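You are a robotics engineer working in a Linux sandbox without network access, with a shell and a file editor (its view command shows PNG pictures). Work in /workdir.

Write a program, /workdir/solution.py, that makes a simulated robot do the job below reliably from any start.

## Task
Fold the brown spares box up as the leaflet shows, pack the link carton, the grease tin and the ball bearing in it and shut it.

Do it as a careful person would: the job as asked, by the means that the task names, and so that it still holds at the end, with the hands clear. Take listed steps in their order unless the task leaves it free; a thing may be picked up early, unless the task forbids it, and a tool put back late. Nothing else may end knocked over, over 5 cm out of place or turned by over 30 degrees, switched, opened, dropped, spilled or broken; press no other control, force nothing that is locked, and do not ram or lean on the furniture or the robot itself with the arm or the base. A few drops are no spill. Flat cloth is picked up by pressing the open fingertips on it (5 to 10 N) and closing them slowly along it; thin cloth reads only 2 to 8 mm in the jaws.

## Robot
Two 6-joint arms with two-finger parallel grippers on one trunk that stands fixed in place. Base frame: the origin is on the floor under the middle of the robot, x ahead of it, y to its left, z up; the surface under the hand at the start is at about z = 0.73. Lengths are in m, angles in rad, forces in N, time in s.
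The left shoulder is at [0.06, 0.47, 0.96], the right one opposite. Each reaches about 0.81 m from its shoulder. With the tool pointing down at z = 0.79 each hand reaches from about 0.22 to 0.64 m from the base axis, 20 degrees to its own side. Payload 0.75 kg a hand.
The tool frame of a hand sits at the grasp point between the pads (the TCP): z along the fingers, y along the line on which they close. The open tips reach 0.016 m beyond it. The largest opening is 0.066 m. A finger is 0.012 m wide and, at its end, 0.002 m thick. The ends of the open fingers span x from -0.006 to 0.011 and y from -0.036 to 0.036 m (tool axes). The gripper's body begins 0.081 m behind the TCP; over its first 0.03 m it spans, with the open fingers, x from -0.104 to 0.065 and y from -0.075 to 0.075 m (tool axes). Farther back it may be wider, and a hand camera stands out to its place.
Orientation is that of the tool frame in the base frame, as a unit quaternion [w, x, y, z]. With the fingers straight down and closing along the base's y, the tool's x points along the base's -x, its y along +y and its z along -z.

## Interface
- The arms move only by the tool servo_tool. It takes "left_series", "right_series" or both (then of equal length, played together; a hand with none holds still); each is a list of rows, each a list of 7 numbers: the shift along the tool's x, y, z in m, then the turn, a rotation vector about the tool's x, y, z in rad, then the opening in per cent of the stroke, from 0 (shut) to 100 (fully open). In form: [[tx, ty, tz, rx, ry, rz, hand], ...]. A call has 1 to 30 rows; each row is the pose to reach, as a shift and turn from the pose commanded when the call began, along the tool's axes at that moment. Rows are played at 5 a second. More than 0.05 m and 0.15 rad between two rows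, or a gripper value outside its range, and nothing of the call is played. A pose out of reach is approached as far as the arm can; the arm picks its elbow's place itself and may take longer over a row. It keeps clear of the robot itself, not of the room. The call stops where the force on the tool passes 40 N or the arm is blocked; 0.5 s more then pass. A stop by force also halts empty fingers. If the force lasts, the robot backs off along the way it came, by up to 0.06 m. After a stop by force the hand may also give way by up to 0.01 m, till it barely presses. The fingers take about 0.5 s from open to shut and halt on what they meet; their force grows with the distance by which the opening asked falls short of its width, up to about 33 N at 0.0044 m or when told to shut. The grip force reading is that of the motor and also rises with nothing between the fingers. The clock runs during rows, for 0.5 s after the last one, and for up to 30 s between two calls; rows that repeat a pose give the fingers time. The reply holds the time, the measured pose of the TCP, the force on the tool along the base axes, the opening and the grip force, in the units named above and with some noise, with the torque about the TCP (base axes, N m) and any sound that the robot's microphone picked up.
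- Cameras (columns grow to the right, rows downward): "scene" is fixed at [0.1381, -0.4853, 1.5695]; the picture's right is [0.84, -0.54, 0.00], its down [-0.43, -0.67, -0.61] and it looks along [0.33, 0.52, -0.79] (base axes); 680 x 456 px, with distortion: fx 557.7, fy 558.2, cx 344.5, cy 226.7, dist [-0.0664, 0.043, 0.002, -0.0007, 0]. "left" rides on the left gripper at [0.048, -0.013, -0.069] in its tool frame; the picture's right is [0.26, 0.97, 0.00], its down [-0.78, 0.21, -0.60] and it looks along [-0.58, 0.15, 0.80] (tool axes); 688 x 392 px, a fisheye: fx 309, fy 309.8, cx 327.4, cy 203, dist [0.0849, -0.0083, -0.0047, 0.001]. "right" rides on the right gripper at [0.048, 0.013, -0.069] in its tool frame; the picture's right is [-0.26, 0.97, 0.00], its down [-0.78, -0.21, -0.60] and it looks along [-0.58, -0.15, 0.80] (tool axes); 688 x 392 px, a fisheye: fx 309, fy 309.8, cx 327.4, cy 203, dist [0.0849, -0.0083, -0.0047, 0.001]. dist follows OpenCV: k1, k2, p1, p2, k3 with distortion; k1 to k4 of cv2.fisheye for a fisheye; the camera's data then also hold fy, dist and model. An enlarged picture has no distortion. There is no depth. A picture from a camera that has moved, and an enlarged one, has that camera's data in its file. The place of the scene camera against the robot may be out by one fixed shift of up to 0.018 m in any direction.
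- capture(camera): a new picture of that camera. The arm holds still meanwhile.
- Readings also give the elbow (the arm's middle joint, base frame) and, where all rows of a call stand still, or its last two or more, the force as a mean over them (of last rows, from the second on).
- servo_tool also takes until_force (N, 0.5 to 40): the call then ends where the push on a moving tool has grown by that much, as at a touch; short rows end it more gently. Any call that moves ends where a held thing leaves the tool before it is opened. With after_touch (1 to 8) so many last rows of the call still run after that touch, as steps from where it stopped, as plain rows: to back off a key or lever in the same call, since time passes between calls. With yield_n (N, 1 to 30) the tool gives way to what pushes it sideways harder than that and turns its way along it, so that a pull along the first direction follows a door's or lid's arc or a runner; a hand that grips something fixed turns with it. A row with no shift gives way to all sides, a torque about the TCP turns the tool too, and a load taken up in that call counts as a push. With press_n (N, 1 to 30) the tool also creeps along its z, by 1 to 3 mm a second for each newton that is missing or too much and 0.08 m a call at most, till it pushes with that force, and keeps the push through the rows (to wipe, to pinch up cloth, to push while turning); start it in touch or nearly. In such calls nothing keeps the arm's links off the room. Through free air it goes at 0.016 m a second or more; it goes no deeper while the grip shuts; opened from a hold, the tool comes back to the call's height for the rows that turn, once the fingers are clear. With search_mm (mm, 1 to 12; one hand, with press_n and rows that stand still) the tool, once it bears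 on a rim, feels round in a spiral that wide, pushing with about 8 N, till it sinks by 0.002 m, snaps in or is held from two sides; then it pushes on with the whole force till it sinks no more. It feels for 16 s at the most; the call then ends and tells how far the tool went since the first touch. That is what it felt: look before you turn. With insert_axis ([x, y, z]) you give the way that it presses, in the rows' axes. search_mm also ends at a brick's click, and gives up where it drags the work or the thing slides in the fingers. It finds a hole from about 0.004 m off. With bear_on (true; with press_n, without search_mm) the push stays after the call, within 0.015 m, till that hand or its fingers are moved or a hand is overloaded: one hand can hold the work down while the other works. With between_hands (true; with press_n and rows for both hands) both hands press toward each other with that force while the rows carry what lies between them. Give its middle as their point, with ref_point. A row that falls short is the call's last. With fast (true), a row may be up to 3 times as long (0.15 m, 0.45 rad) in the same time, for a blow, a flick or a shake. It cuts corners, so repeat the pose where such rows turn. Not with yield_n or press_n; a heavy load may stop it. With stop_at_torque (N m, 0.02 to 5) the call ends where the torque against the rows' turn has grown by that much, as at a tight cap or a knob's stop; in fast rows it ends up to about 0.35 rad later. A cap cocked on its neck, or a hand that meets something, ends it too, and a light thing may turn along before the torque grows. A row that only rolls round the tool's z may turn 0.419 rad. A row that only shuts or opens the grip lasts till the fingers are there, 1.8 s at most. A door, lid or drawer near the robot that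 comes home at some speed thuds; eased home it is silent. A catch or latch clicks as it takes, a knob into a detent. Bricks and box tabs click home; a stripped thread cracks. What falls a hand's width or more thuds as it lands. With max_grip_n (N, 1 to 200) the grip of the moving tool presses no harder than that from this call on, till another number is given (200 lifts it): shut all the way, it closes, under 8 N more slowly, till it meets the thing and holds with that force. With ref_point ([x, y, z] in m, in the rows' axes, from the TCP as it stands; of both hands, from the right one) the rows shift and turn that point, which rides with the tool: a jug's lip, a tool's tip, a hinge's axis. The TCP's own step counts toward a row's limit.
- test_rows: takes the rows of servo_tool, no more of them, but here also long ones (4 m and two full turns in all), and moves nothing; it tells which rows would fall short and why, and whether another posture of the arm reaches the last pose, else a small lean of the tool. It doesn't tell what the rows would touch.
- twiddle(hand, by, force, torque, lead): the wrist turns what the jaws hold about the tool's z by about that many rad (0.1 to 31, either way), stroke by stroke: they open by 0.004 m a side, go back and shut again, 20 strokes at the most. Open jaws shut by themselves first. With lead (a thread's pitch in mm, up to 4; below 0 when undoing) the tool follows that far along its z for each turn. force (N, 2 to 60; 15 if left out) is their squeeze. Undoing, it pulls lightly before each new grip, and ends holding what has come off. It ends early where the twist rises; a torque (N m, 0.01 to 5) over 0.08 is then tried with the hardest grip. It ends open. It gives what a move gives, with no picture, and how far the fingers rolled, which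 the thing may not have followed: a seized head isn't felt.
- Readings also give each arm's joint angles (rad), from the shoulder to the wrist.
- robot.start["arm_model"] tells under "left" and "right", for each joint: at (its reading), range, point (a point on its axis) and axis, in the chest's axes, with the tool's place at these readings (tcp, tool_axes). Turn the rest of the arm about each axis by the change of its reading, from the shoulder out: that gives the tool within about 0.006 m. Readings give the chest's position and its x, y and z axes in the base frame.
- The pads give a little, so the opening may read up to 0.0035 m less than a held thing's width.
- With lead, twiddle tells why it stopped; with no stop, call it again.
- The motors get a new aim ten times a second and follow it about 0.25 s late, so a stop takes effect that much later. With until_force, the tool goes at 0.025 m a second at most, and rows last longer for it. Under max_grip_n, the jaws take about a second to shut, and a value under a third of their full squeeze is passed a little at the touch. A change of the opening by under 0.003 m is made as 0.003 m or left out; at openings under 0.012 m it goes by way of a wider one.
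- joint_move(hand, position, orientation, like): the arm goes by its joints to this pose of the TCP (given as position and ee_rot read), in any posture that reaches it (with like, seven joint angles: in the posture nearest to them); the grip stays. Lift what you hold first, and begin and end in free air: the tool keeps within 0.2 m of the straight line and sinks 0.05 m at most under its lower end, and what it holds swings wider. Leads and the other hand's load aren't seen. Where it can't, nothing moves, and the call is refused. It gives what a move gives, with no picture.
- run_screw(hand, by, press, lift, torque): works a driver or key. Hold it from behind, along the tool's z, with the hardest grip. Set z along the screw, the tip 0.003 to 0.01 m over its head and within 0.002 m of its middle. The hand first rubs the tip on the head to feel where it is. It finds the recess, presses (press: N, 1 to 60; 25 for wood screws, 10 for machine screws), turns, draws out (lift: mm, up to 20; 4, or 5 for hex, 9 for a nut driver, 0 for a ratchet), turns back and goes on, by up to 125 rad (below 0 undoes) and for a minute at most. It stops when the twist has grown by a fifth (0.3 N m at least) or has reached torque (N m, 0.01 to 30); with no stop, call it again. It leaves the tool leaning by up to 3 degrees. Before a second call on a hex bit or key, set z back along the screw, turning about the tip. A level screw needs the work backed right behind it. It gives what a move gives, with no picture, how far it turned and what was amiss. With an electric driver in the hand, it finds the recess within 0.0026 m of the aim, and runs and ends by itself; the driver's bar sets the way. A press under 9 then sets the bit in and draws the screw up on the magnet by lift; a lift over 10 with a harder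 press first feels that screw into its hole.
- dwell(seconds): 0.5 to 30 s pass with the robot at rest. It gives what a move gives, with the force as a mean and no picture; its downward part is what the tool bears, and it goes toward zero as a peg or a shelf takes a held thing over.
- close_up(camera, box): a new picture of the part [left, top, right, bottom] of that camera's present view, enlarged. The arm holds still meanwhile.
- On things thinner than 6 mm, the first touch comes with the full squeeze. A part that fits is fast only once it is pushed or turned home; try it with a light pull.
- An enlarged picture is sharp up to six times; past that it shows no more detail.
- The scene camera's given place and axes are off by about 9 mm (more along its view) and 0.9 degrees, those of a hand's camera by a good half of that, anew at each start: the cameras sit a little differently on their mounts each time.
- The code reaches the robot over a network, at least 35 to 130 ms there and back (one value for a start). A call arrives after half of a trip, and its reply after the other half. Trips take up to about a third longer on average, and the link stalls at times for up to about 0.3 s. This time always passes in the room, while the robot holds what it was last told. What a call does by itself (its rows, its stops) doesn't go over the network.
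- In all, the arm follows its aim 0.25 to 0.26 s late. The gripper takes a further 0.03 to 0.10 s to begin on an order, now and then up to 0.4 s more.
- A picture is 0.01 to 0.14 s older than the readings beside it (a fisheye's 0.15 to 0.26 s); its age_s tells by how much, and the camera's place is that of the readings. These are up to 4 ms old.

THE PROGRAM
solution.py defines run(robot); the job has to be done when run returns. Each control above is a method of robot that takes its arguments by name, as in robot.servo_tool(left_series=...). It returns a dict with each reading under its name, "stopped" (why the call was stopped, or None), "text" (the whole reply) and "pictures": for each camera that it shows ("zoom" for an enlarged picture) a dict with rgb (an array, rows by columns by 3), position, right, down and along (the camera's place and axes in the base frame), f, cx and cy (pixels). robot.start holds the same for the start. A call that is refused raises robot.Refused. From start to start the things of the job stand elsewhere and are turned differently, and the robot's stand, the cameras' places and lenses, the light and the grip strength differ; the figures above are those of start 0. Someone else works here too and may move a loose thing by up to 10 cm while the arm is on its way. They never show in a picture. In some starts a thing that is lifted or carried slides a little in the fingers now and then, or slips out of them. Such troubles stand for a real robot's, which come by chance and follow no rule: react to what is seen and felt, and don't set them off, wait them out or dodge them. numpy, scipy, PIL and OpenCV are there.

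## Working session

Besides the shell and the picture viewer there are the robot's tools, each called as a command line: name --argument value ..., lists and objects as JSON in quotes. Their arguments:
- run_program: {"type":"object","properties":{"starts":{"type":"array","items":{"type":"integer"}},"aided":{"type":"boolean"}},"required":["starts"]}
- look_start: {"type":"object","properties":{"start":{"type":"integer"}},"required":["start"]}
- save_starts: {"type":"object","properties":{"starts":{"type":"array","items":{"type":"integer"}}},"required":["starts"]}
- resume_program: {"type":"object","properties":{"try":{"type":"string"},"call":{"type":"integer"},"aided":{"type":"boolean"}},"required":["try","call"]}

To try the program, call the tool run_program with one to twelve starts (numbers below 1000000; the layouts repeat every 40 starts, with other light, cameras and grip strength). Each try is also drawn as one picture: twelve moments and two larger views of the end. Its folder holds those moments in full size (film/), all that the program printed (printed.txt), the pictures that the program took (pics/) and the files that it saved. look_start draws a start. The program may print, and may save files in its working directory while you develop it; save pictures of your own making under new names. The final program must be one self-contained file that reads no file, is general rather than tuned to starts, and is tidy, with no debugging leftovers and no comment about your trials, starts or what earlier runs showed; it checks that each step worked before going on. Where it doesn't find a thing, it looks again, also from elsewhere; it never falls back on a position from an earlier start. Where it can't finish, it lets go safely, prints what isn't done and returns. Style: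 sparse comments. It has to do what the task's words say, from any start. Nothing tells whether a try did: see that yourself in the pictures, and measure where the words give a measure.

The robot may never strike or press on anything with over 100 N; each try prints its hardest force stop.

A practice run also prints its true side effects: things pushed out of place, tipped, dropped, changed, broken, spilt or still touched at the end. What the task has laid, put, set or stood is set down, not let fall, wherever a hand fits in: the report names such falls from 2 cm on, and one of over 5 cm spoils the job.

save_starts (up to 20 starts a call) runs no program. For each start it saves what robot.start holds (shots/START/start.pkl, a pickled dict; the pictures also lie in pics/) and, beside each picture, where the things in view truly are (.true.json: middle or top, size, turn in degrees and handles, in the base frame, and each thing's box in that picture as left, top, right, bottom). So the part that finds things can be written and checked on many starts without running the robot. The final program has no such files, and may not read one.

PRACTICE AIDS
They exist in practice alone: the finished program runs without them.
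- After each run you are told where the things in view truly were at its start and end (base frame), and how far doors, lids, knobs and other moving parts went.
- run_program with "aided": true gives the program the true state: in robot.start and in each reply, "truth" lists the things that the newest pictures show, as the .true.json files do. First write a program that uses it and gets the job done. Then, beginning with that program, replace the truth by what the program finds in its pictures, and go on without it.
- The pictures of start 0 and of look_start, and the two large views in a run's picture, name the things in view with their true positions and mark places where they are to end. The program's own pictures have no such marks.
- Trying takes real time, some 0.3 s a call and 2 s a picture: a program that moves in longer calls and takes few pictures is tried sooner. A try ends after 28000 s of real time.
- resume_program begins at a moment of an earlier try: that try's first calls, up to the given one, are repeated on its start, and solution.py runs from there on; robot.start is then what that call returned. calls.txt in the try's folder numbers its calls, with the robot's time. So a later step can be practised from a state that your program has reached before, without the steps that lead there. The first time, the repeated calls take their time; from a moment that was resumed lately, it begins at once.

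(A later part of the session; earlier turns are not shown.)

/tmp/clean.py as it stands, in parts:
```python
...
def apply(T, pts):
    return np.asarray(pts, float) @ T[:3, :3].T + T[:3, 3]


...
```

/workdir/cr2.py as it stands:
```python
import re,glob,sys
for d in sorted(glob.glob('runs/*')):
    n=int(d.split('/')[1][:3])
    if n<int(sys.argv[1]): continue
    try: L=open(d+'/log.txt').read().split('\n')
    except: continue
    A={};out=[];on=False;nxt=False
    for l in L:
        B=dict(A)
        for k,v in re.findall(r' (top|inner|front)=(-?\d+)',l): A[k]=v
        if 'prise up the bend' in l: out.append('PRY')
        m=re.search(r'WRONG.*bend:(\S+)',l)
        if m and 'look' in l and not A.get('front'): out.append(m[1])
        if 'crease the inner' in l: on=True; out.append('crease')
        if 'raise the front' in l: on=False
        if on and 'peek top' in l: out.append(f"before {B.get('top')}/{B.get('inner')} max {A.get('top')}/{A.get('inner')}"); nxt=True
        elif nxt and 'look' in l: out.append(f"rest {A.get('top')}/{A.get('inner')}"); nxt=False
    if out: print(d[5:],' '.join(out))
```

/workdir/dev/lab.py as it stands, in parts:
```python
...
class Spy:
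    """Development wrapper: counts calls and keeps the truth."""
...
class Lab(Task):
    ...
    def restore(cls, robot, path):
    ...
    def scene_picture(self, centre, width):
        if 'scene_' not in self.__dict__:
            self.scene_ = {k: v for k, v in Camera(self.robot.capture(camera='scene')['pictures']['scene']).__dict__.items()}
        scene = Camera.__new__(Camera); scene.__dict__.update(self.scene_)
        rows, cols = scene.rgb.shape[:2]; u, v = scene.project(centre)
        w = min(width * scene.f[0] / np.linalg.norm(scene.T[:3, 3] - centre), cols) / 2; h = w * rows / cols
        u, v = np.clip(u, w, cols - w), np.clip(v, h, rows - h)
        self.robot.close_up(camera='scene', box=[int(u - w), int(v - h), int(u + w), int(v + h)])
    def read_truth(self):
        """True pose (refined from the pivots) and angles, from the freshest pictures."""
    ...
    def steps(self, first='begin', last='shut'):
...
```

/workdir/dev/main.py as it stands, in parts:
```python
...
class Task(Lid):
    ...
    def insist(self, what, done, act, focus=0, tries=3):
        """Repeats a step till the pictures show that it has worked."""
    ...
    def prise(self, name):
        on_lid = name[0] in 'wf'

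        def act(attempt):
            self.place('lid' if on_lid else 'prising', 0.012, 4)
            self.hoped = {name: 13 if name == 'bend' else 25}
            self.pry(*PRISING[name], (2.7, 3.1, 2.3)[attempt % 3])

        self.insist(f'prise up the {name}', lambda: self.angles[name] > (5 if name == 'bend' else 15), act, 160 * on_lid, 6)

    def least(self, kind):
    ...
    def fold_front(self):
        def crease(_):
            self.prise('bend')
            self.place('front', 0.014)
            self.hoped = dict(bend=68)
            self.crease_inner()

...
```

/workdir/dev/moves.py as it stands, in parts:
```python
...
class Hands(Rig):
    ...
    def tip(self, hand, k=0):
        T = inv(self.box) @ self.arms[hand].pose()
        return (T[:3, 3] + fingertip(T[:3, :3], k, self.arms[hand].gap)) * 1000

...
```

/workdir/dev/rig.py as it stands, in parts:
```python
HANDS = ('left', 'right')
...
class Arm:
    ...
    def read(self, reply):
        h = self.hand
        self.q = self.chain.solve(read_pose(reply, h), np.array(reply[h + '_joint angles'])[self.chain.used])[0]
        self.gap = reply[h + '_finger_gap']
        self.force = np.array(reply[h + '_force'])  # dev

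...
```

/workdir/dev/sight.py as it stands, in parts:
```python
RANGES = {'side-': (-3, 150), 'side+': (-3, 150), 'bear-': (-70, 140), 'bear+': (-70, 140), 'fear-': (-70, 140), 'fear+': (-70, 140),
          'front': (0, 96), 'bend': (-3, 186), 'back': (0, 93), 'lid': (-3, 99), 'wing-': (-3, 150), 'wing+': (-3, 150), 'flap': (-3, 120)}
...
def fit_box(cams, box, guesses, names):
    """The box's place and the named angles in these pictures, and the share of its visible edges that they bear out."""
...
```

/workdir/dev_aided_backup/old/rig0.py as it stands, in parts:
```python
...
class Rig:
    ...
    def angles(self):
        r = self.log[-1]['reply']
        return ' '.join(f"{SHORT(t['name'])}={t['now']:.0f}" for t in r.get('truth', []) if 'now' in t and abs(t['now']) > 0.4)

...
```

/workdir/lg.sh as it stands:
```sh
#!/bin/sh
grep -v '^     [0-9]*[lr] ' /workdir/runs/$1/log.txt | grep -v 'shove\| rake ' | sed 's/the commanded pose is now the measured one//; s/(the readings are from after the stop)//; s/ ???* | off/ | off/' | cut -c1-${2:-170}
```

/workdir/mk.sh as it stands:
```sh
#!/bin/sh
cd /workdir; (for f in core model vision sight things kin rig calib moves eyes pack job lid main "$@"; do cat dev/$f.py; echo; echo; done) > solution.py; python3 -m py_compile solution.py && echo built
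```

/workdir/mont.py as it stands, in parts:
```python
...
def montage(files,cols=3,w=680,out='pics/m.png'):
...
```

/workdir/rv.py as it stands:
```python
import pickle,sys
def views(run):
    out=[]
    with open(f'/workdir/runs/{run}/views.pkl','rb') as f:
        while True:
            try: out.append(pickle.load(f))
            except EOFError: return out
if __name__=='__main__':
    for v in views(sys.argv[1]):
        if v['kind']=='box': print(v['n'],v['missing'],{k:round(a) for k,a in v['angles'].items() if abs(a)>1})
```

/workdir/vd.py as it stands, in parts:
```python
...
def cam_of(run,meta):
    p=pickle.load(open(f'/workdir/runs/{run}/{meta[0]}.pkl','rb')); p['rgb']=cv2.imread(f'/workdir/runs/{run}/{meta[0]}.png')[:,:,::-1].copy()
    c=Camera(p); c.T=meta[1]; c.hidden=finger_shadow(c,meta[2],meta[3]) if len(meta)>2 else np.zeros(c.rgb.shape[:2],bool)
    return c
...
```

```bash
cd /workdir; cat vt.py vd.py; cat dev/model.py
```

```text
"""offline test of fit_box: vt.py run[,run] [indices]"""
from vd import *
import time, multiprocessing as mp
cv2.setNumThreads(1)
def red(A): return {n:(A.get('top',0)+A.get('inner',0) if n=='bend' else A.get(n,0)) for n in RANGES}
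def one(job):
    run,v=job; t=time.process_time()
    cams=[cam_of(run,v['cams'][h]) for h in HANDS if h in v['cams']]
    old,true=red(v['before'][1]),red(v['angles']); rng=np.random.default_rng(v['n'])
    guess={n:(true[n]+rng.normal()*6 if abs(true[n]-old[n])>8 else old[n]) for n in old}
    G=[old,guess] if guess!=old and not os.environ.get('NOG') else [old]
    names=list(RANGES)
    if old['bend']>170 or true['bend']>170: G=[old,guess]
    if old['bend']>170:
        names=[n for n in names if n[:4] not in ('side','fear','fron','bend') and not (n[:4]=='bear' and guess['back']>45)]
        for g in G: g.update({'side-':89,'side+':89,'fear-':90,'fear+':90,'front':89.5,'bend':179})
    B,A,q=fit_box(cams,v['before'][0],G,names)
    d=inv(v['box'])@B
    return run,v['n'],np.r_[d[:2,3]*1000,yaw_of(d)],{n:A[n]-true[n] for n in true},true,q,time.process_time()-t,B,A,v['missing']
if __name__=='__main__':
    runs=[os.path.basename(r) for a in sys.argv[1].split(',') for r in sorted(glob.glob(f'runs/{a}*')) if os.path.exists(r+'/views.pkl')]
    jobs=[(r,v) for r in runs for v in views(r) if v['kind']=='box' and (len(sys.argv)<3 or v['n'] in eval(sys.argv[2]))]
    with mp.Pool(2) as p: R=p.map(one,jobs,1)
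    pickle.dump(R,open('/tmp/vt.pkl','wb'))
    for run,n,d,e,true,q,t,B,A,miss in R:
        bad={k:(round(true[k]),round(x)) for k,x in e.items() if abs(x)>5+3*(k=='bend') and not (true['bend']>170 and k in ('bend','fear-','fear+','front'))}
        if bad or np.abs(d[:2]).max()>3 or abs(d[2])>1 or len(sys.argv)>2: print(run,n,d.round(1),f'q{q:.2f}',' '.join(f'{k}={a}{b:+d}' for k,(a,b) in bad.items()))
    D=np.array([r[2] for r in R]); print(len(R),'pose mean',D.mean(0).round(2),'sd',D.std(0).round(2),'t',np.mean([r[6] for r in R]).round(1),'q',np.percentile([r[5] for r in R],[0,5,50]).round(2))
    print({k:(round(float(np.median([r[3][k] for r in R])),1),round(float(np.percentile(np.abs([r[3][k] for r in R]),90)),1)) for k in RANGES})
"""vision data helpers"""
import sys,pickle,os,glob
_cwd=os.getcwd(); os.chdir('/tmp'); sys.path.insert(0,'/workdir')
import solution as S
from solution import *
os.chdir(_cwd)
from rv import views
from mont import montage
def cam_of(run,meta):
    p=pickle.load(open(f'/workdir/runs/{run}/{meta[0]}.pkl','rb')); p['rgb']=cv2.imread(f'/workdir/runs/{run}/{meta[0]}.png')[:,:,::-1].copy()
    c=Camera(p); c.T=meta[1]; c.hidden=finger_shadow(c,meta[2],meta[3]) if len(meta)>2 else np.zeros(c.rgb.shape[:2],bool)
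    return c
def wire(cam,box,angles,col=(0,0,255),z=2,im=None):
    if im is None: im=cv2.resize(cam.rgb[:,:,::-1],None,fx=z,fy=z,interpolation=cv2.INTER_CUBIC)
    F=panel_frames(angles)
    for n,p in PANELS.items():
        V=np.array(p[3],float); t=np.linspace(0,1,8)[:,None,None]
        Q=(V*(1-t)+np.roll(V,-1,0)*t).transpose(1,0,2).reshape(-1,2)
        uv=cam.project(apply(box@F[n],np.c_[Q,np.full(len(Q),1.5)]/1000))
        cv2.polylines(im,[(((uv+.5)*z-.5)*16).astype(np.int32)],True,col,1,cv2.LINE_AA,4)
    return im
TABLE = 0.73
CARD = 3.0


def card_panels():
    """Panels of the blank in mm: parent, hinge point, hinge axis, outline, and which of its edges are cut."""
    P = {
        'base': (None, (0, 0), (1, 0), [(-81.5, -86.6), (81.5, -86.6), (81.5, 86.6), (-81.5, 86.6)], []),
        'front': ('base', (0, -86.6), (-1, 0), [(-82, -136.6), (82, -136.6), (82, -86.6), (-82, -86.6)], [1, 3]),
        'top': ('front', (0, -136.6), (-1, 0), [(-78.5, -143.3), (78.5, -143.3), (78.5, -136.6), (-78.5, -136.6)], []),
        'inner': ('top', (0, -143.3), (-1, 0),
                  [(-75.7, -190), (-62, -190), (-60, -192.9), (-29, -192.9), (-27, -190), (27, -190), (29, -192.9),
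                   (60, -192.9), (62, -190), (75.7, -190), (78.3, -143.3), (-78.3, -143.3)], [2, 4, 6, 9, 11]),
        'back': ('base', (0, 86.6), (1, 0), [(-81.5, 86.6), (81.5, 86.6), (81.5, 136.7), (-81.5, 136.7)], [1, 3]),
        'lid': ('back', (0, 136.7), (1, 0), [(-77, 136.7), (77, 136.7), (77, 300), (-77, 300)], []),
        'flap': ('lid', (0, 300), (1, 0), [(-71.5, 300), (71.5, 300), (60.3, 340), (-60.3, 340)], [1, 2, 3]),
    }
    half = {
        'side': ('base', (81.5, 0), (0, -1), [(81.5, -83.2), (131.6, -83.2), (131.6, 83.2), (81.5, 83.2)], [1]),
        'fear': ('side', (0, -83.2), (-1, 0), [(83.5, -141.8), (119.5, -141.8), (129.6, -121), (129.6, -83.2), (83.5, -83.2)], [0, 1, 2]),
        'bear': ('side', (0, 83.2), (1, 0), [(84.5, 83.2), (129.5, 83.2), (129.5, 120.7), (119.5, 141.1), (84.5, 141.1)], [1, 2, 3]),
        'wing': ('lid', (77, 0), (0, -1), [(77, 142.6), (89.9, 147.5), (101.7, 159.6), (109.9, 172.2), (118.6, 189.4),
                                           (118.6, 276), (77, 292.3)], [0, 1, 2, 3, 4, 5]),
    }
    for name, (parent, at, axis, outline, cut) in half.items():
        for s in '+-':
            k = 1 if s == '+' else -1
            P[name + s] = (parent + s if parent in half else parent, (k * at[0], at[1]), (axis[0], k * axis[1]),
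                           [(k * x, y) for x, y in outline], cut)
    return P


PANELS = card_panels()
SLOTS = [[(k * 26.3, -81.2), (k * 63, -81.2), (k * 63, -76.4), (k * 26.3, -76.4)] for k in (1, -1)]


def panel_frames(angles):
    """For each panel, the transform from its place in the flat blank to the box frame (m). Angles may be arrays."""
    F = {}
    for name, (parent, at, axis, _, _) in PANELS.items():
        a = np.radians(angles.get(name, 0.0))[..., None, None]
        K = np.zeros((4, 4))
        K[:3, :3] = np.cross(np.eye(3), [*axis, 0])
        K[:3, 3] = -K[:3, :3] @ [*at, CARD / 2] / 1000
        F[name] = F.get(parent, np.eye(4)) @ (np.eye(4) + np.sin(a) * K + (1 - np.cos(a)) * (K @ K))
    return F


def on_panel(name, x, y, angles, z=CARD / 2):
    return apply(panel_frames(angles)[name], np.array([x, y, z]) / 1000)


def edge_samples(spacing=6.0):
    """Points along the cut edges: panel name, place and outward normal in the flat blank."""
    out = []
    loops = [(n, p[3], p[4], 1) for n, p in PANELS.items()] + [('base', s, [0, 1, 2, 3], -1) for s in SLOTS]
    for name, outline, cut, sense in loops:
        V = np.array(outline, float)
        area = np.sum(V[:, 0] * np.roll(V[:, 1], -1) - V[:, 1] * np.roll(V[:, 0], -1))
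        for i in cut:
            a, b = V[i], V[(i + 1) % len(V)]
            length = np.linalg.norm(b - a)
            n = np.array([b[1] - a[1], a[0] - b[0]]) / length * np.sign(area) * sense
            m = max(1, int(round(length / spacing)))
            out += [(name, a + (b - a) * (k + 0.5) / m, n, sense < 0) for k in range(m)]
    return (np.array([o[0] for o in out]), np.array([o[1] for o in out]), np.array([o[2] for o in out]),
            np.array([o[3] for o in out]))


CARTON, TIN, BEARING = 'link carton', 'grease tin', 'ball bearing'
HEIGHT = 0.018
THINGS = {TIN: dict(size=(0.052, 0.052), grip=16, spot=(-34, -22)),
          BEARING: dict(size=(0.047, 0.047), grip=20, spot=(35, -23)),
          CARTON: dict(size=(0.072, 0.042), grip=13, spot=(0, 38))}
```

```bash
cd /workdir; cat > bb.py <<'E'
from vd import *
import multiprocessing as mp
cv2.setNumThreads(1)
def red(A): return {n:(A.get('top',0)+A.get('inner',0) if n=='bend' else A.get(n,0)) for n in RANGES}
def one(job):
    run,v=job
    cams=[cam_of(run,v['cams'][h]) for h in HANDS if h in v['cams']]
    old,true=red(v['before'][1]),red(v['angles'])
    G=[old,{**old,**v['hoped']}]
    B,A,q=fit_box(cams,v['before'][0],G,list(RANGES))
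    return run,v['n'],true,A
if __name__=='__main__':
    jobs=[]
    for r in sorted(glob.glob('runs/10[036]_*')):
        r=os.path.basename(r)
        try: V=[v for v in views(r) if v['kind']=='box']
        except Exception: continue
        t=[red(v['angles'])['bend'] for v in V]
        k=next((i for i,b in enumerate(t) if b>3),None)
        if k: jobs+=[(r,V[k-1]),(r,V[k])]
    with mp.Pool(2) as p: R=p.map(one,jobs,1)
    for run,n,t,A in R: print(run,n,round(t['bend'],1),round(A['bend'],1),'front',round(A['front'],1))
E
time python3 bb.py | paste - -
```

```text
100_start51 155 0.1 -1.9 front 1.8	100_start51 171 12.6 8.9 front 2.6
100_start52 101 0.0 -1.7 front 1.5	100_start52 117 11.6 9.4 front 1.7
100_start53 134 0.1 -1.6 front 1.6	100_start53 152 13.2 11.4 front 1.5
100_start55 137 0.1 -1.5 front 1.1	100_start55 154 12.0 8.6 front 2.0
100_start58 124 0.1 -3.0 front 1.9	100_start58 140 12.4 11.2 front 1.3
100_start59 136 0.1 0.1 front 0.3	100_start59 152 12.6 10.7 front 1.3
100_start61 107 0.1 -2.7 front 2.1	100_start61 124 10.6 6.6 front 2.8
100_start62 96 0.1 -0.4 front 0.7	100_start62 113 12.2 9.8 front 2.0
103_start56 128 0.1 -0.9 front 1.0	103_start56 144 12.1 9.1 front 2.3
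103_start57 198 0.2 -3.3 front 2.7	103_start57 215 11.9 5.3 front 4.3
106_start69 127 0.1 -1.8 front 1.6	106_start69 143 11.5 8.0 front 2.4
106_start73 98 0.1 -1.0 front 0.6	106_start73 116 12.8 9.3 front 2.1
106_start76 103 0.1 -2.2 front 1.8	106_start76 119 12.3 9.2 front 2.2
real	0m21.496s
user	0m34.489s
sys	0m0.971s
```

```bash
cd /workdir; python3 - <<'E'
import re
s=open('dev/main.py').read()
s=s.replace("""        self.insist(f'prise up the {name}', lambda: self.angles[name] > (5 if name == 'bend' else 15), act, 160 * on_lid, 6)
""","""        def raised():
            return self.angles['front'] + self.angles[name] > 5 if name == 'bend' else self.angles[name] > 15

        self.insist(f'prise up the {name}', raised, act, 160 * on_lid, 6)
""")
s=s.replace("""        def crease(_):
            self.prise('bend')
""","""        def crease(attempt):
            if attempt:
                self.prise('bend')
""")
open('dev/main.py','w').write(s)
E
awk '$1>=575 && $1<=650' runs/105_start69/calls.txt | awk '{printf "%s:%s:%s ", $1,$2,substr($4,1,4)}'; echo; ./lg.sh 106_start69 200 | sed -n '/checkpoint fold_lid_panels/,$p'; awk '$1>=670' runs/106_start69/calls.txt | awk '{printf "%s:%s:%s ", $1,$2,substr($4,1,4)}'; ls runs/105_start69/pics | grep png | tail -22 | tr '\n' ' '; ls runs/105_start69/film
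```

```text
575:1304.6:serv 576:1310.7:serv 577:1310.8:capt 578:1311.0:capt 579:1314.5:serv 580:1321.0:serv 581:1321.8:serv 582:1323.2:serv 583:1324.8:serv 584:1328.6:serv 585:1330.1:serv 586:1331.7:serv 587:1337.4:serv 588:1339.8:serv 589:1340.8:serv 590:1341.9:serv 591:1345.1:serv 592:1345.2:capt 593:1349.5:serv 594:1356.2:serv 595:1357.2:serv 596:1359.1:serv 597:1361.3:serv 598:1368.0:serv 599:1368.8:serv 600:1368.9:capt 601:1373.7:serv 602:1375.5:serv 603:1377.8:serv 604:1379.2:serv 605:1381.8:serv 606:1384.2:serv 607:1387.6:serv 608:1389.3:serv 609:1390.3:serv 610:1395.8:serv 611:1399.6:serv 612:1403.5:serv 613:1403.5:capt 614:1403.7:capt 615:1407.1:serv 616:1413.6:serv 617:1414.4:serv 618:1415.8:serv 619:1417.4:serv 620:1422.7:serv 621:1425.8:serv 622:1426.8:serv 623:1428.6:serv 624:1430.8:serv 625:1437.5:serv 626:1438.3:serv 627:1438.4:capt 628:1441.8:serv 629:1441.9:capt 630:1445.0:serv 631:1445.1:capt 632:1448.5:serv 633:1448.6:capt 634:1451.6:serv 635:1453.1:serv 636:1458.7:serv 637:1462.0:serv 638:1466.1:serv 639:1466.2:capt 640:1466.3:capt 641:1469.8:serv 642:1479.6:serv 643:1480.5:serv 644:1481.9:serv 645:1483.5:serv 646:1488.6:serv 647:1491.4:serv 648:1492.5:serv 649:1494.3:serv 650:1495.5:serv 
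[588 1221s] === checkpoint fold_lid_panels
[588 1221s] fold a wing up #0
[588 1221s] slide the box to its place #0
[603 1249s]     fit 0.99
[603 1249s]   look (0.410 -0.123 -2) |  | off -1 0 0.1
[613 1272s]   peek top tip [ 42.4 254.6   8.7] F [ 1.8  1.7 19.8] gap 66 | wing+=172 | off 1 2 0.6
[622 1292s]     fit 1.00
[622 1292s]   look (0.410 -0.124 -2) | wing+=97 | off 2 2 0.7
[622 1292s] fold a wing up #0
[632 1315s]   peek top tip [-47.1 259.5   8. ] F [-3.7  2.7 13.8] gap 66 | wing-=172 | off -0 2 0.1
[641 1334s]     fit 0.96
[641 1334s]   look (0.411 -0.124 -2) | wing-=96 | off -1 2 -0.1
[641 1334s] fold the flap up #0
[649 1353s]   peek top tip [ -1.6 285.3  26.5] F [-1.9  5.4  1.4] gap 40 | flap=127 | off -1 1 0.3
[658 1372s]     fit 0.95
[658 1372s]   look (0.410 -0.124 -2) | flap=66 | off -0 1 0.5
[658 1372s] === checkpoint shut
[658 1372s] shut the lid #0
[669 1396s]   peek lifted tip [  0.9 204.6 194.4] F [-2.8  5.6 -1.3] gap 2 | flap=47 inner=91 lid=13 | off 0 -12 0.5
[674 1404s]     fit 0.99
[674 1404s]   look (0.406 -0.125 -2) POSE [-3.3 -1.3] -0.9 | flap=64 | off -0 -0 0.9
[677 1415s]   peek 122 tip [ -0.3  31.2 142.9] F [-2.5  5.7  0.8] gap 39 | back=90 lid=31 | off 3 1 1.1
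[683 1428s]     fit 0.92
[683 1428s]   look (0.409 -0.126 -2) WRONG lid:58/63 | lid=63 top=88 | off 3 0 1.2
[686 1435s]   peek engaged tip [ -0.7 -59.7 104.1] F [2.9 2.1 0.1] gap 44 | lid=66 | off 1 0 0.5
[689 1439s]   peek behind tip [ 0.6 93.  36. ] F [-2.4  4.1  0.1] gap 50 |  | off 0 0 0.5
[691 1442s]   peek short 0.3 tip [ -0.9 -69.   81.6] F [ 1.8 -2.6  1.6] gap 30 | flap=115 lid=71 | off 1 -2 0.5
[693 1444s]   peek tuck tip [ -1.4 -72.4  57. ] F [ 0.6 -1.8  3.3] gap 32 | lid=79 | off 1 -2 0.5
[695 1447s]   peek shut tip [ -2.4 -48.8  51.7] F [-2.1 -1.8  2. ] gap 38 | flap=89 lid=91 | off 1 -3 0.3
[704 1467s]     fit 0.99
[704 1467s]   look (0.409 -0.129 -2) WRONG flap:105/88 wing-:109/95 | back=88 | off 1 -3 0.4
[704 1467s] shut the lid #1
[716 1488s]     fit 0.97
[716 1488s]   look (0.410 -0.130 -2) WRONG flap:110/87 wing-:107/95 | flap=87 lid=93 | off 0 0 1.1
[716 1488s] === checkpoint end
670:1398.9:serv 671:1399.9:serv 672:1400.9:serv 673:1404.2:serv 674:1404.3:capt 675:1408.5:serv 676:1415.2:serv 677:1415.3:clos 678:1416.4:serv 679:1418.2:serv 680:1420.4:serv 681:1427.1:serv 682:1427.9:serv 683:1428.0:capt 684:1433.2:serv 685:1435.1:serv 686:1435.2:clos 687:1437.4:serv 688:1438.8:serv 689:1438.9:clos 690:1441.6:serv 691:1441.7:clos 692:1443.5:serv 693:1443.7:clos 694:1447.2:serv 695:1447.2:clos 696:1448.5:serv 697:1449.5:serv 698:1449.6:clos 699:1455.1:serv 700:1459.2:serv 701:1463.0:serv 702:1463.2:capt 703:1463.3:capt 704:1466.8:serv 705:1471.4:serv 706:1472.2:serv 707:1473.0:serv 708:1474.3:serv 709:1475.3:serv 710:1476.5:serv 711:1476.6:clos 712:1480.7:serv 713:1484.5:serv 714:1484.7:capt 715:1484.8:capt 716:1488.3:serv 620_left.png 621_right.png 635_left.png 636_right.png 651_left.png 659_right.png 673_left.png 674_right.png 687_right.png 689_right.png 691_right.png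 693_right.png 699_left.png 700_right.png 718_left.png 719_right.png 737_left.png 738_right.png 757_left.png 758_right.png 776_left.png 777_right.png 00_0s.png
01_48s.png
02_88s.png
03_152s.png
04_244s.png
05_394s.png
06_564s.png
07_777s.png
08_960s.png
09_1189s.png
10_1396s.png
11_1656s.png
```

```bash
cd /workdir; cat > dev/x.py <<'E'
def run(robot):
    t = robot.start['time']
    if t < 1: return Lab(Spy(robot)).steps()
    g = Lab.restore(robot, '/workdir/runs/106_start69/ck_shut.pkl')
    for a in g.arms.values(): a.read(robot.start)
    g.robot.fresh = {}; g.scene_picture(apply(g.box, [0, -0.03, 0.05]), 0.25)
    B, A, missing, b = g.read_truth(); g.box = B
    print(t, 'box', b['centre'], b['yaw'], b['tilt'], {k: round(v, 1) for k, v in A.items() if k in ('back', 'lid', 'flap', 'wing-', 'wing+', 'front', 'top', 'inner', 'side-', 'side+')})
    for h in HANDS: print(h, g.tip(h, -1).round(1), g.tip(h, 1).round(1), g.arms[h].force, g.arms[h].gap)
    g.robot.capture(camera='right'); g.robot.capture(camera='left')
E
./mk.sh lab x; python3 -c "
from mont import montage
P='runs/105_start69/'
montage([P+'pics/636_right.png',P+'pics/651_left.png',P+'pics/659_right.png',P+'film/10_1396s.png',P+'pics/673_left.png',P+'pics/674_right.png'],2,688)"
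```

```text
built
```

resume_program --try "105_start69" --call 605 --aided true

```text
start 69: the program ran to its end; ended at 1382 s after 3 calls; force stops 0; side effects: spares box back is still touched; spares box flap is still touched; picture: runs/107_start69/film.png
truly, at the start (base frame, m): brown spares box middle [0.369, 0.122, 0.731], turned -13.0 degrees; link carton middle [0.433, -0.162, 0.739], turned 0.0 degrees; brown spares box inside top [0.369, 0.124, 0.733], turned -13.0 degrees; grease tin middle [0.458, -0.252, 0.739], turned -142.0 degrees; ball bearing middle [0.336, -0.221, 0.739], turned -155.0 degrees; brown spares box left front ear middle [0.241, 0.036, 0.731], turned to -0.0 degrees (shut 90.0, open 0.0); brown spares box left side middle [0.265, 0.145, 0.731], turned to -0.0 degrees (shut 90.0, open 0.0); brown spares box front wall middle [0.345, 0.013, 0.731], turned to -0.0 degrees (shut 90.0, open 0.0); brown spares box wall top middle [0.338, -0.015, 0.731], turned to -0.0 degrees (shut 90.0, open 0.0); brown spares box inner wall middle [0.332, -0.042, 0.731], turned to 0.0 degrees (shut 90.0, open 0.0); brown spares box left back ear middle [0.29, 0.254, 0.731], turned to 0.0 degrees (shut 90.0, open 0.0); brown spares box back wall middle [0.394, 0.231, 0.731], turned to -0.0 degrees (shut 90.0, open 0.0); brown spares box right front ear middle [0.448, -0.011, 0.731], turned to -0.0 degrees (shut 90.0, open 0.0); brown spares box right side middle [0.473, 0.099, 0.731], turned to -0.0 degrees (shut 90.0, open 0.0); wheel fork middle [0.274, -0.437, 0.751], turned -92.0 degrees; wheel fork middle [0.404, -0.439, 0.751], turned -88.0 degrees
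truly, at the end (base frame, m): brown spares box middle [0.397, -0.14, 0.731], turned -4.0 degrees; brown spares box lid flap middle [0.392, -0.207, 0.812], turned to 111.3 degrees (shut 90.0, open 0.0); brown spares box back wall middle [0.403, -0.054, 0.757], turned to 90.5 degrees (shut 90.0, open 0.0); brown spares box wall top middle [0.391, -0.223, 0.782], turned to 89.0 degrees (shut 90.0, open 0.0); brown spares box left back ear middle [0.349, -0.054, 0.757], turned to 91.1 degrees (shut 90.0, open 0.0); brown spares box lid middle [0.398, -0.131, 0.807], turned to 71.3 degrees (shut 90.0, open 0.0); brown spares box inner wall middle [0.391, -0.219, 0.757], turned to 90.2 degrees (shut 90.0, open 0.0); brown spares box front wall middle [0.391, -0.226, 0.757], turned to 89.4 degrees (shut 90.0, open 0.0); brown spares box left front ear middle [0.339, -0.219, 0.757], turned to 89.6 degrees (shut 90.0, open 0.0); brown spares box left lid wing middle [0.322, -0.135, 0.79], turned to 95.2 degrees (shut 90.0, open 0.0); brown spares box right side middle [0.479, -0.145, 0.757], turned to 89.3 degrees (shut 90.0, open 0.0); brown spares box left side middle [0.315, -0.134, 0.757], turned to 89.5 degrees (shut 90.0, open 0.0); wheel fork middle [0.404, -0.439, 0.751], turned -88.0 degrees; wheel fork middle [0.274, -0.437, 0.751], turned -92.0 degrees; box leaflet middle [0.657, 0.139, 0.873], turned -89.0 degrees; wheel fork middle [0.404, -0.508, 0.751], turned -93.0 degrees
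truly, parts that move: brown spares box left front ear turns from 90 (shut) to 0 (open) degrees: -0 at the start, -67.7 to 140.1 on the way, 89.6 at the end; brown spares box left side turns from 90 (shut) to 0 (open) degrees: -0 at the start, -0 to 157.5 on the way, 89.5 at the end; brown spares box front wall turns from 90 (shut) to 0 (open) degrees: -0 at the start, -0.1 to 92.2 on the way, 89.4 at the end; brown spares box wall top turns from 90 (shut) to 0 (open) degrees: -0 at the start, -0 to 100.8 on the way, 89 at the end; brown spares box inner wall turns from 90 (shut) to 0 (open) degrees: 0 at the start, 0 to 110.3 on the way, 90.2 at the end; brown spares box left back ear turns from 90 (shut) to 0 (open) degrees: 0 at the start, -67.7 to 172 on the way, 91.1 at the end; brown spares box back wall turns from 90 (shut) to 0 (open) degrees: -0 at the start, -0.3 to 90.5 on the way, 90.5 at the end; brown spares box right front ear turns from 90 (shut) to 0 (open) degrees: -0 at the start, -70.7 to 139.2 on the way, 89.6 at the end
1381.8 box [0.397, -0.14, 0.731] -4.0 0 {'wing-': 95.5, 'flap': 111.3, 'lid': 71.3, 'back': 90.5, 'inner': 90.2, 'top': 89.0, 'front': 89.4, 'wing+': 96.5, 'side-': 89.4, 'side+': 89.3}
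left [-24.5  92.9  37.3] [25.1 92.6 37.1] [-3.3  6.9  0.8] 0.0496
right [ -2.2 -69.2  80.6] [ -1.9 -41.8  94.5] [ 1.2 -3.   2.5] 0.0308
```

resume_program --try "105_start69" --call 606 --aided true

```text
start 69: the program ran to its end; ended at 1385 s after 3 calls; force stops 0; side effects: spares box back is still touched; spares box lid is still touched; spares box flap is still touched; picture: runs/108_start69/film.png
truly, at the start (base frame, m): brown spares box middle [0.369, 0.122, 0.731], turned -13.0 degrees; link carton middle [0.433, -0.162, 0.739], turned 0.0 degrees; brown spares box inside top [0.369, 0.124, 0.733], turned -13.0 degrees; grease tin middle [0.458, -0.252, 0.739], turned -142.0 degrees; ball bearing middle [0.336, -0.221, 0.739], turned -155.0 degrees; brown spares box left front ear middle [0.241, 0.036, 0.731], turned to -0.0 degrees (shut 90.0, open 0.0); brown spares box left side middle [0.265, 0.145, 0.731], turned to -0.0 degrees (shut 90.0, open 0.0); brown spares box front wall middle [0.345, 0.013, 0.731], turned to -0.0 degrees (shut 90.0, open 0.0); brown spares box wall top middle [0.338, -0.015, 0.731], turned to -0.0 degrees (shut 90.0, open 0.0); brown spares box inner wall middle [0.332, -0.042, 0.731], turned to 0.0 degrees (shut 90.0, open 0.0); brown spares box left back ear middle [0.29, 0.254, 0.731], turned to 0.0 degrees (shut 90.0, open 0.0); brown spares box back wall middle [0.394, 0.231, 0.731], turned to -0.0 degrees (shut 90.0, open 0.0); brown spares box right front ear middle [0.448, -0.011, 0.731], turned to -0.0 degrees (shut 90.0, open 0.0); brown spares box right side middle [0.473, 0.099, 0.731], turned to -0.0 degrees (shut 90.0, open 0.0); wheel fork middle [0.274, -0.437, 0.751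], turned -92.0 degrees; wheel fork middle [0.404, -0.439, 0.751], turned -88.0 degrees
truly, at the end (base frame, m): brown spares box middle [0.397, -0.141, 0.731], turned -4.0 degrees; brown spares box lid flap middle [0.392, -0.211, 0.793], turned to 111.7 degrees (shut 90.0, open 0.0); brown spares box back wall middle [0.403, -0.055, 0.757], turned to 90.5 degrees (shut 90.0, open 0.0); brown spares box wall top middle [0.391, -0.224, 0.782], turned to 89.0 degrees (shut 90.0, open 0.0); brown spares box front wall middle [0.39, -0.227, 0.757], turned to 89.4 degrees (shut 90.0, open 0.0); brown spares box left back ear middle [0.349, -0.055, 0.757], turned to 91.4 degrees (shut 90.0, open 0.0); brown spares box lid middle [0.397, -0.135, 0.797], turned to 78.2 degrees (shut 90.0, open 0.0); brown spares box left front ear middle [0.338, -0.22, 0.757], turned to 89.6 degrees (shut 90.0, open 0.0); brown spares box left lid wing middle [0.322, -0.136, 0.779], turned to 95.2 degrees (shut 90.0, open 0.0); brown spares box right side middle [0.478, -0.147, 0.757], turned to 89.3 degrees (shut 90.0, open 0.0); brown spares box left side middle [0.315, -0.135, 0.757], turned to 89.4 degrees (shut 90.0, open 0.0); wheel fork middle [0.404, -0.439, 0.751], turned -88.0 degrees; wheel fork middle [0.274, -0.437, 0.751], turned -92.0 degrees; box leaflet middle [0.657, 0.139, 0.873], turned -89.0 degrees; wheel fork middle [0.404, -0.508, 0.751], turned -93.0 degrees; wheel fork middle [0.274, -0.511, 0.751], turned -87.0 degrees
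truly, parts that move: brown spares box left front ear turns from 90 (shut) to 0 (open) degrees: -0 at the start, -0 to 89.6 on the way, 89.6 at the end; brown spares box left side turns from 90 (shut) to 0 (open) degrees: -0 at the start, -0 to 89.5 on the way, 89.4 at the end; brown spares box front wall turns from 90 (shut) to 0 (open) degrees: -0 at the start, -0 to 89.4 on the way, 89.4 at the end; brown spares box wall top turns from 90 (shut) to 0 (open) degrees: -0 at the start, -0 to 89 on the way, 89 at the end; brown spares box inner wall turns from 90 (shut) to 0 (open) degrees: 0 at the start, 0 to 0 on the way, 0 at the end; brown spares box left back ear turns from 90 (shut) to 0 (open) degrees: 0 at the start, 0 to 91.4 on the way, 91.4 at the end; brown spares box back wall turns from 90 (shut) to 0 (open) degrees: -0 at the start, -0 to 90.5 on the way, 90.5 at the end; brown spares box right front ear turns from 90 (shut) to 0 (open) degrees: -0 at the start, -0 to -0 on the way, -0 at the end
1384.2 box [0.397, -0.141, 0.731] -4.0 0 {'wing-': 95.2, 'flap': 111.7, 'lid': 78.2, 'back': 90.5, 'inner': 89.7, 'top': 89.0, 'front': 89.4, 'wing+': 96.7, 'side-': 89.5, 'side+': 89.3}
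left [-25.1  92.9  37.6] [24.5 92.7 37.8] [-2.2  5.   0.8] 0.0496
right [ -2.3 -70.8  57.4] [ -2.3 -42.2  76.1] [-0.2 -1.6  6. ] 0.0342
```

resume_program --try "105_start69" --call 607 --aided true

```text
start 69: the program ran to its end; ended at 1388 s after 3 calls; force stops 0; side effects: spares box back is still touched; spares box lid is still touched; picture: runs/109_start69/film.png
truly, at the start (base frame, m): brown spares box middle [0.369, 0.122, 0.731], turned -13.0 degrees; link carton middle [0.433, -0.162, 0.739], turned 0.0 degrees; brown spares box inside top [0.369, 0.124, 0.733], turned -13.0 degrees; grease tin middle [0.458, -0.252, 0.739], turned -142.0 degrees; ball bearing middle [0.336, -0.221, 0.739], turned -155.0 degrees; brown spares box left front ear middle [0.241, 0.036, 0.731], turned to -0.0 degrees (shut 90.0, open 0.0); brown spares box left side middle [0.265, 0.145, 0.731], turned to -0.0 degrees (shut 90.0, open 0.0); brown spares box front wall middle [0.345, 0.013, 0.731], turned to -0.0 degrees (shut 90.0, open 0.0); brown spares box wall top middle [0.338, -0.015, 0.731], turned to -0.0 degrees (shut 90.0, open 0.0); brown spares box inner wall middle [0.332, -0.042, 0.731], turned to 0.0 degrees (shut 90.0, open 0.0); brown spares box left back ear middle [0.29, 0.254, 0.731], turned to 0.0 degrees (shut 90.0, open 0.0); brown spares box back wall middle [0.394, 0.231, 0.731], turned to -0.0 degrees (shut 90.0, open 0.0); brown spares box right front ear middle [0.448, -0.011, 0.731], turned to -0.0 degrees (shut 90.0, open 0.0); brown spares box right side middle [0.473, 0.099, 0.731], turned to -0.0 degrees (shut 90.0, open 0.0); wheel fork middle [0.274, -0.437, 0.751], turned -92.0 degrees; wheel fork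 middle [0.404, -0.439, 0.751], turned -88.0 degrees
truly, at the end (base frame, m): brown spares box middle [0.399, -0.14, 0.731], turned -4.0 degrees; brown spares box back wall middle [0.405, -0.053, 0.757], turned to 89.5 degrees (shut 90.0, open 0.0); brown spares box lid flap middle [0.393, -0.215, 0.792], turned to 95.4 degrees (shut 90.0, open 0.0); brown spares box wall top middle [0.393, -0.223, 0.782], turned to 89.0 degrees (shut 90.0, open 0.0); brown spares box left back ear middle [0.351, -0.054, 0.757], turned to 91.4 degrees (shut 90.0, open 0.0); brown spares box lid middle [0.399, -0.133, 0.797], turned to 79.4 degrees (shut 90.0, open 0.0); brown spares box front wall middle [0.392, -0.226, 0.757], turned to 89.4 degrees (shut 90.0, open 0.0); brown spares box left lid wing middle [0.324, -0.134, 0.779], turned to 95.2 degrees (shut 90.0, open 0.0); brown spares box left side middle [0.317, -0.134, 0.757], turned to 89.4 degrees (shut 90.0, open 0.0); wheel fork middle [0.404, -0.439, 0.751], turned -88.0 degrees; wheel fork middle [0.274, -0.437, 0.751], turned -92.0 degrees; box leaflet middle [0.657, 0.139, 0.873], turned -89.0 degrees; wheel fork middle [0.404, -0.508, 0.751], turned -93.0 degrees; wheel fork middle [0.274, -0.511, 0.751], turned -87.0 degrees
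truly, parts that move: brown spares box left front ear turns from 90 (shut) to 0 (open) degrees: -0 at the start, -0 to -0 on the way, -0 at the end; brown spares box left side turns from 90 (shut) to 0 (open) degrees: -0 at the start, -0 to 89.5 on the way, 89.4 at the end; brown spares box front wall turns from 90 (shut) to 0 (open) degrees: -0 at the start, -0 to 89.4 on the way, 89.4 at the end; brown spares box wall top turns from 90 (shut) to 0 (open) degrees: -0 at the start, -0 to 89 on the way, 89 at the end; brown spares box inner wall turns from 90 (shut) to 0 (open) degrees: 0 at the start, 0 to 0 on the way, 0 at the end; brown spares box left back ear turns from 90 (shut) to 0 (open) degrees: 0 at the start, 0 to 91.4 on the way, 91.4 at the end; brown spares box back wall turns from 90 (shut) to 0 (open) degrees: -0 at the start, -0 to 90.5 on the way, 89.5 at the end; brown spares box right front ear turns from 90 (shut) to 0 (open) degrees: -0 at the start, -0 to -0 on the way, -0 at the end
1387.6 box [0.399, -0.14, 0.731] -4.0 0 {'wing-': 95.2, 'flap': 95.5, 'lid': 79.4, 'back': 89.6, 'inner': 89.7, 'top': 89.0, 'front': 89.4, 'wing+': 96.7, 'side-': 89.4, 'side+': 89.3}
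left [-26.1  93.7  35.4] [23.5 93.5 35.1] [-1.2  0.7  0.7] 0.0496
right [ -0.9 -76.   78.2] [ -1.  -40.3  75.4] [-11.1  -6.8  31.9] 0.0358
```

```bash
cd /workdir; ls runs/107_start69 runs/107_start69/pics; python3 -c "
from mont import montage
import glob
fs=[]
for r in (107,108,109):
    f=sorted(glob.glob(f'runs/{r}_start69/v*.png')); fs+=f[:2]
montage(fs,2,688)"
```

```text
runs/107_start69:
calls.txt
film
film.png
log.txt
pics
printed.txt
solution.py
v0659_zoom.pkl
v0659_zoom.png
v0660_right.pkl
v0660_right.png
v0661_left.pkl
v0661_left.png

runs/107_start69/pics:
666_zoom.json
666_zoom.png
667_right.json
667_right.png
668_left.json
668_left.png
```

View /workdir/pics/m.png

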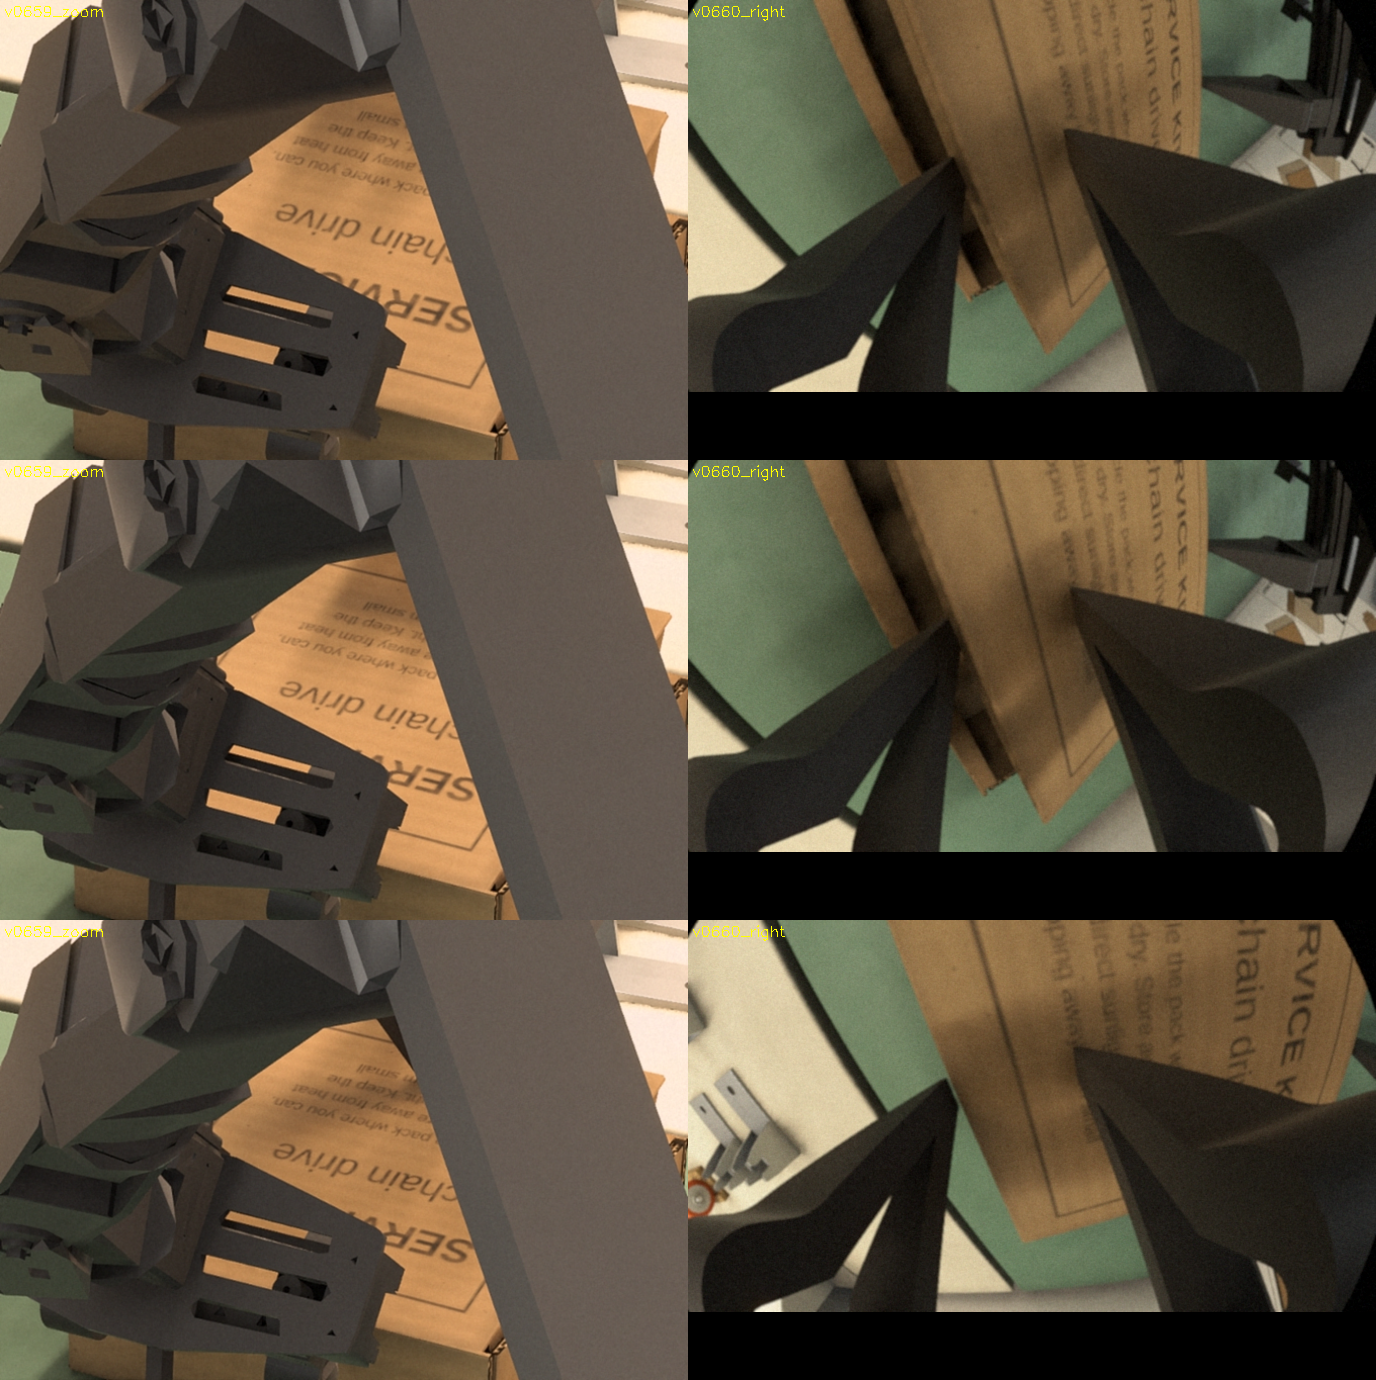

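```bash
cd /workdir; ls runs/105_start69/pics | grep png | tail -48 | head -28 | tr '\n' ' '; python3 -c "
from mont import montage
import glob
P='runs/105_start69/'
f=sorted(glob.glob(P+'pics/*_right.png')); f=[x for x in f if 490<int(x.split('/')[-1][:3])<680]
print(f)
montage(f,3,600)"
```

```text
462_right.png 464_right.png 465_right.png 479_left.png 480_right.png 484_right.png 486_right.png 488_right.png 490_right.png 492_right.png 493_right.png 507_left.png 508_right.png 512_right.png 524_left.png 525_right.png 541_left.png 542_right.png 556_left.png 557_right.png 573_left.png 574_right.png 586_left.png 587_right.png 603_left.png 604_right.png 620_left.png 621_right.png ['runs/105_start69/pics/492_right.png', 'runs/105_start69/pics/493_right.png', 'runs/105_start69/pics/508_right.png', 'runs/105_start69/pics/512_right.png', 'runs/105_start69/pics/525_right.png', 'runs/105_start69/pics/542_right.png', 'runs/105_start69/pics/557_right.png', 'runs/105_start69/pics/574_right.png', 'runs/105_start69/pics/587_right.png', 'runs/105_start69/pics/604_right.png', 'runs/105_start69/pics/621_right.png', 'runs/105_start69/pics/636_right.png', 'runs/105_start69/pics/659_right.png', 'runs/105_start69/pics/674_right.png']
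```

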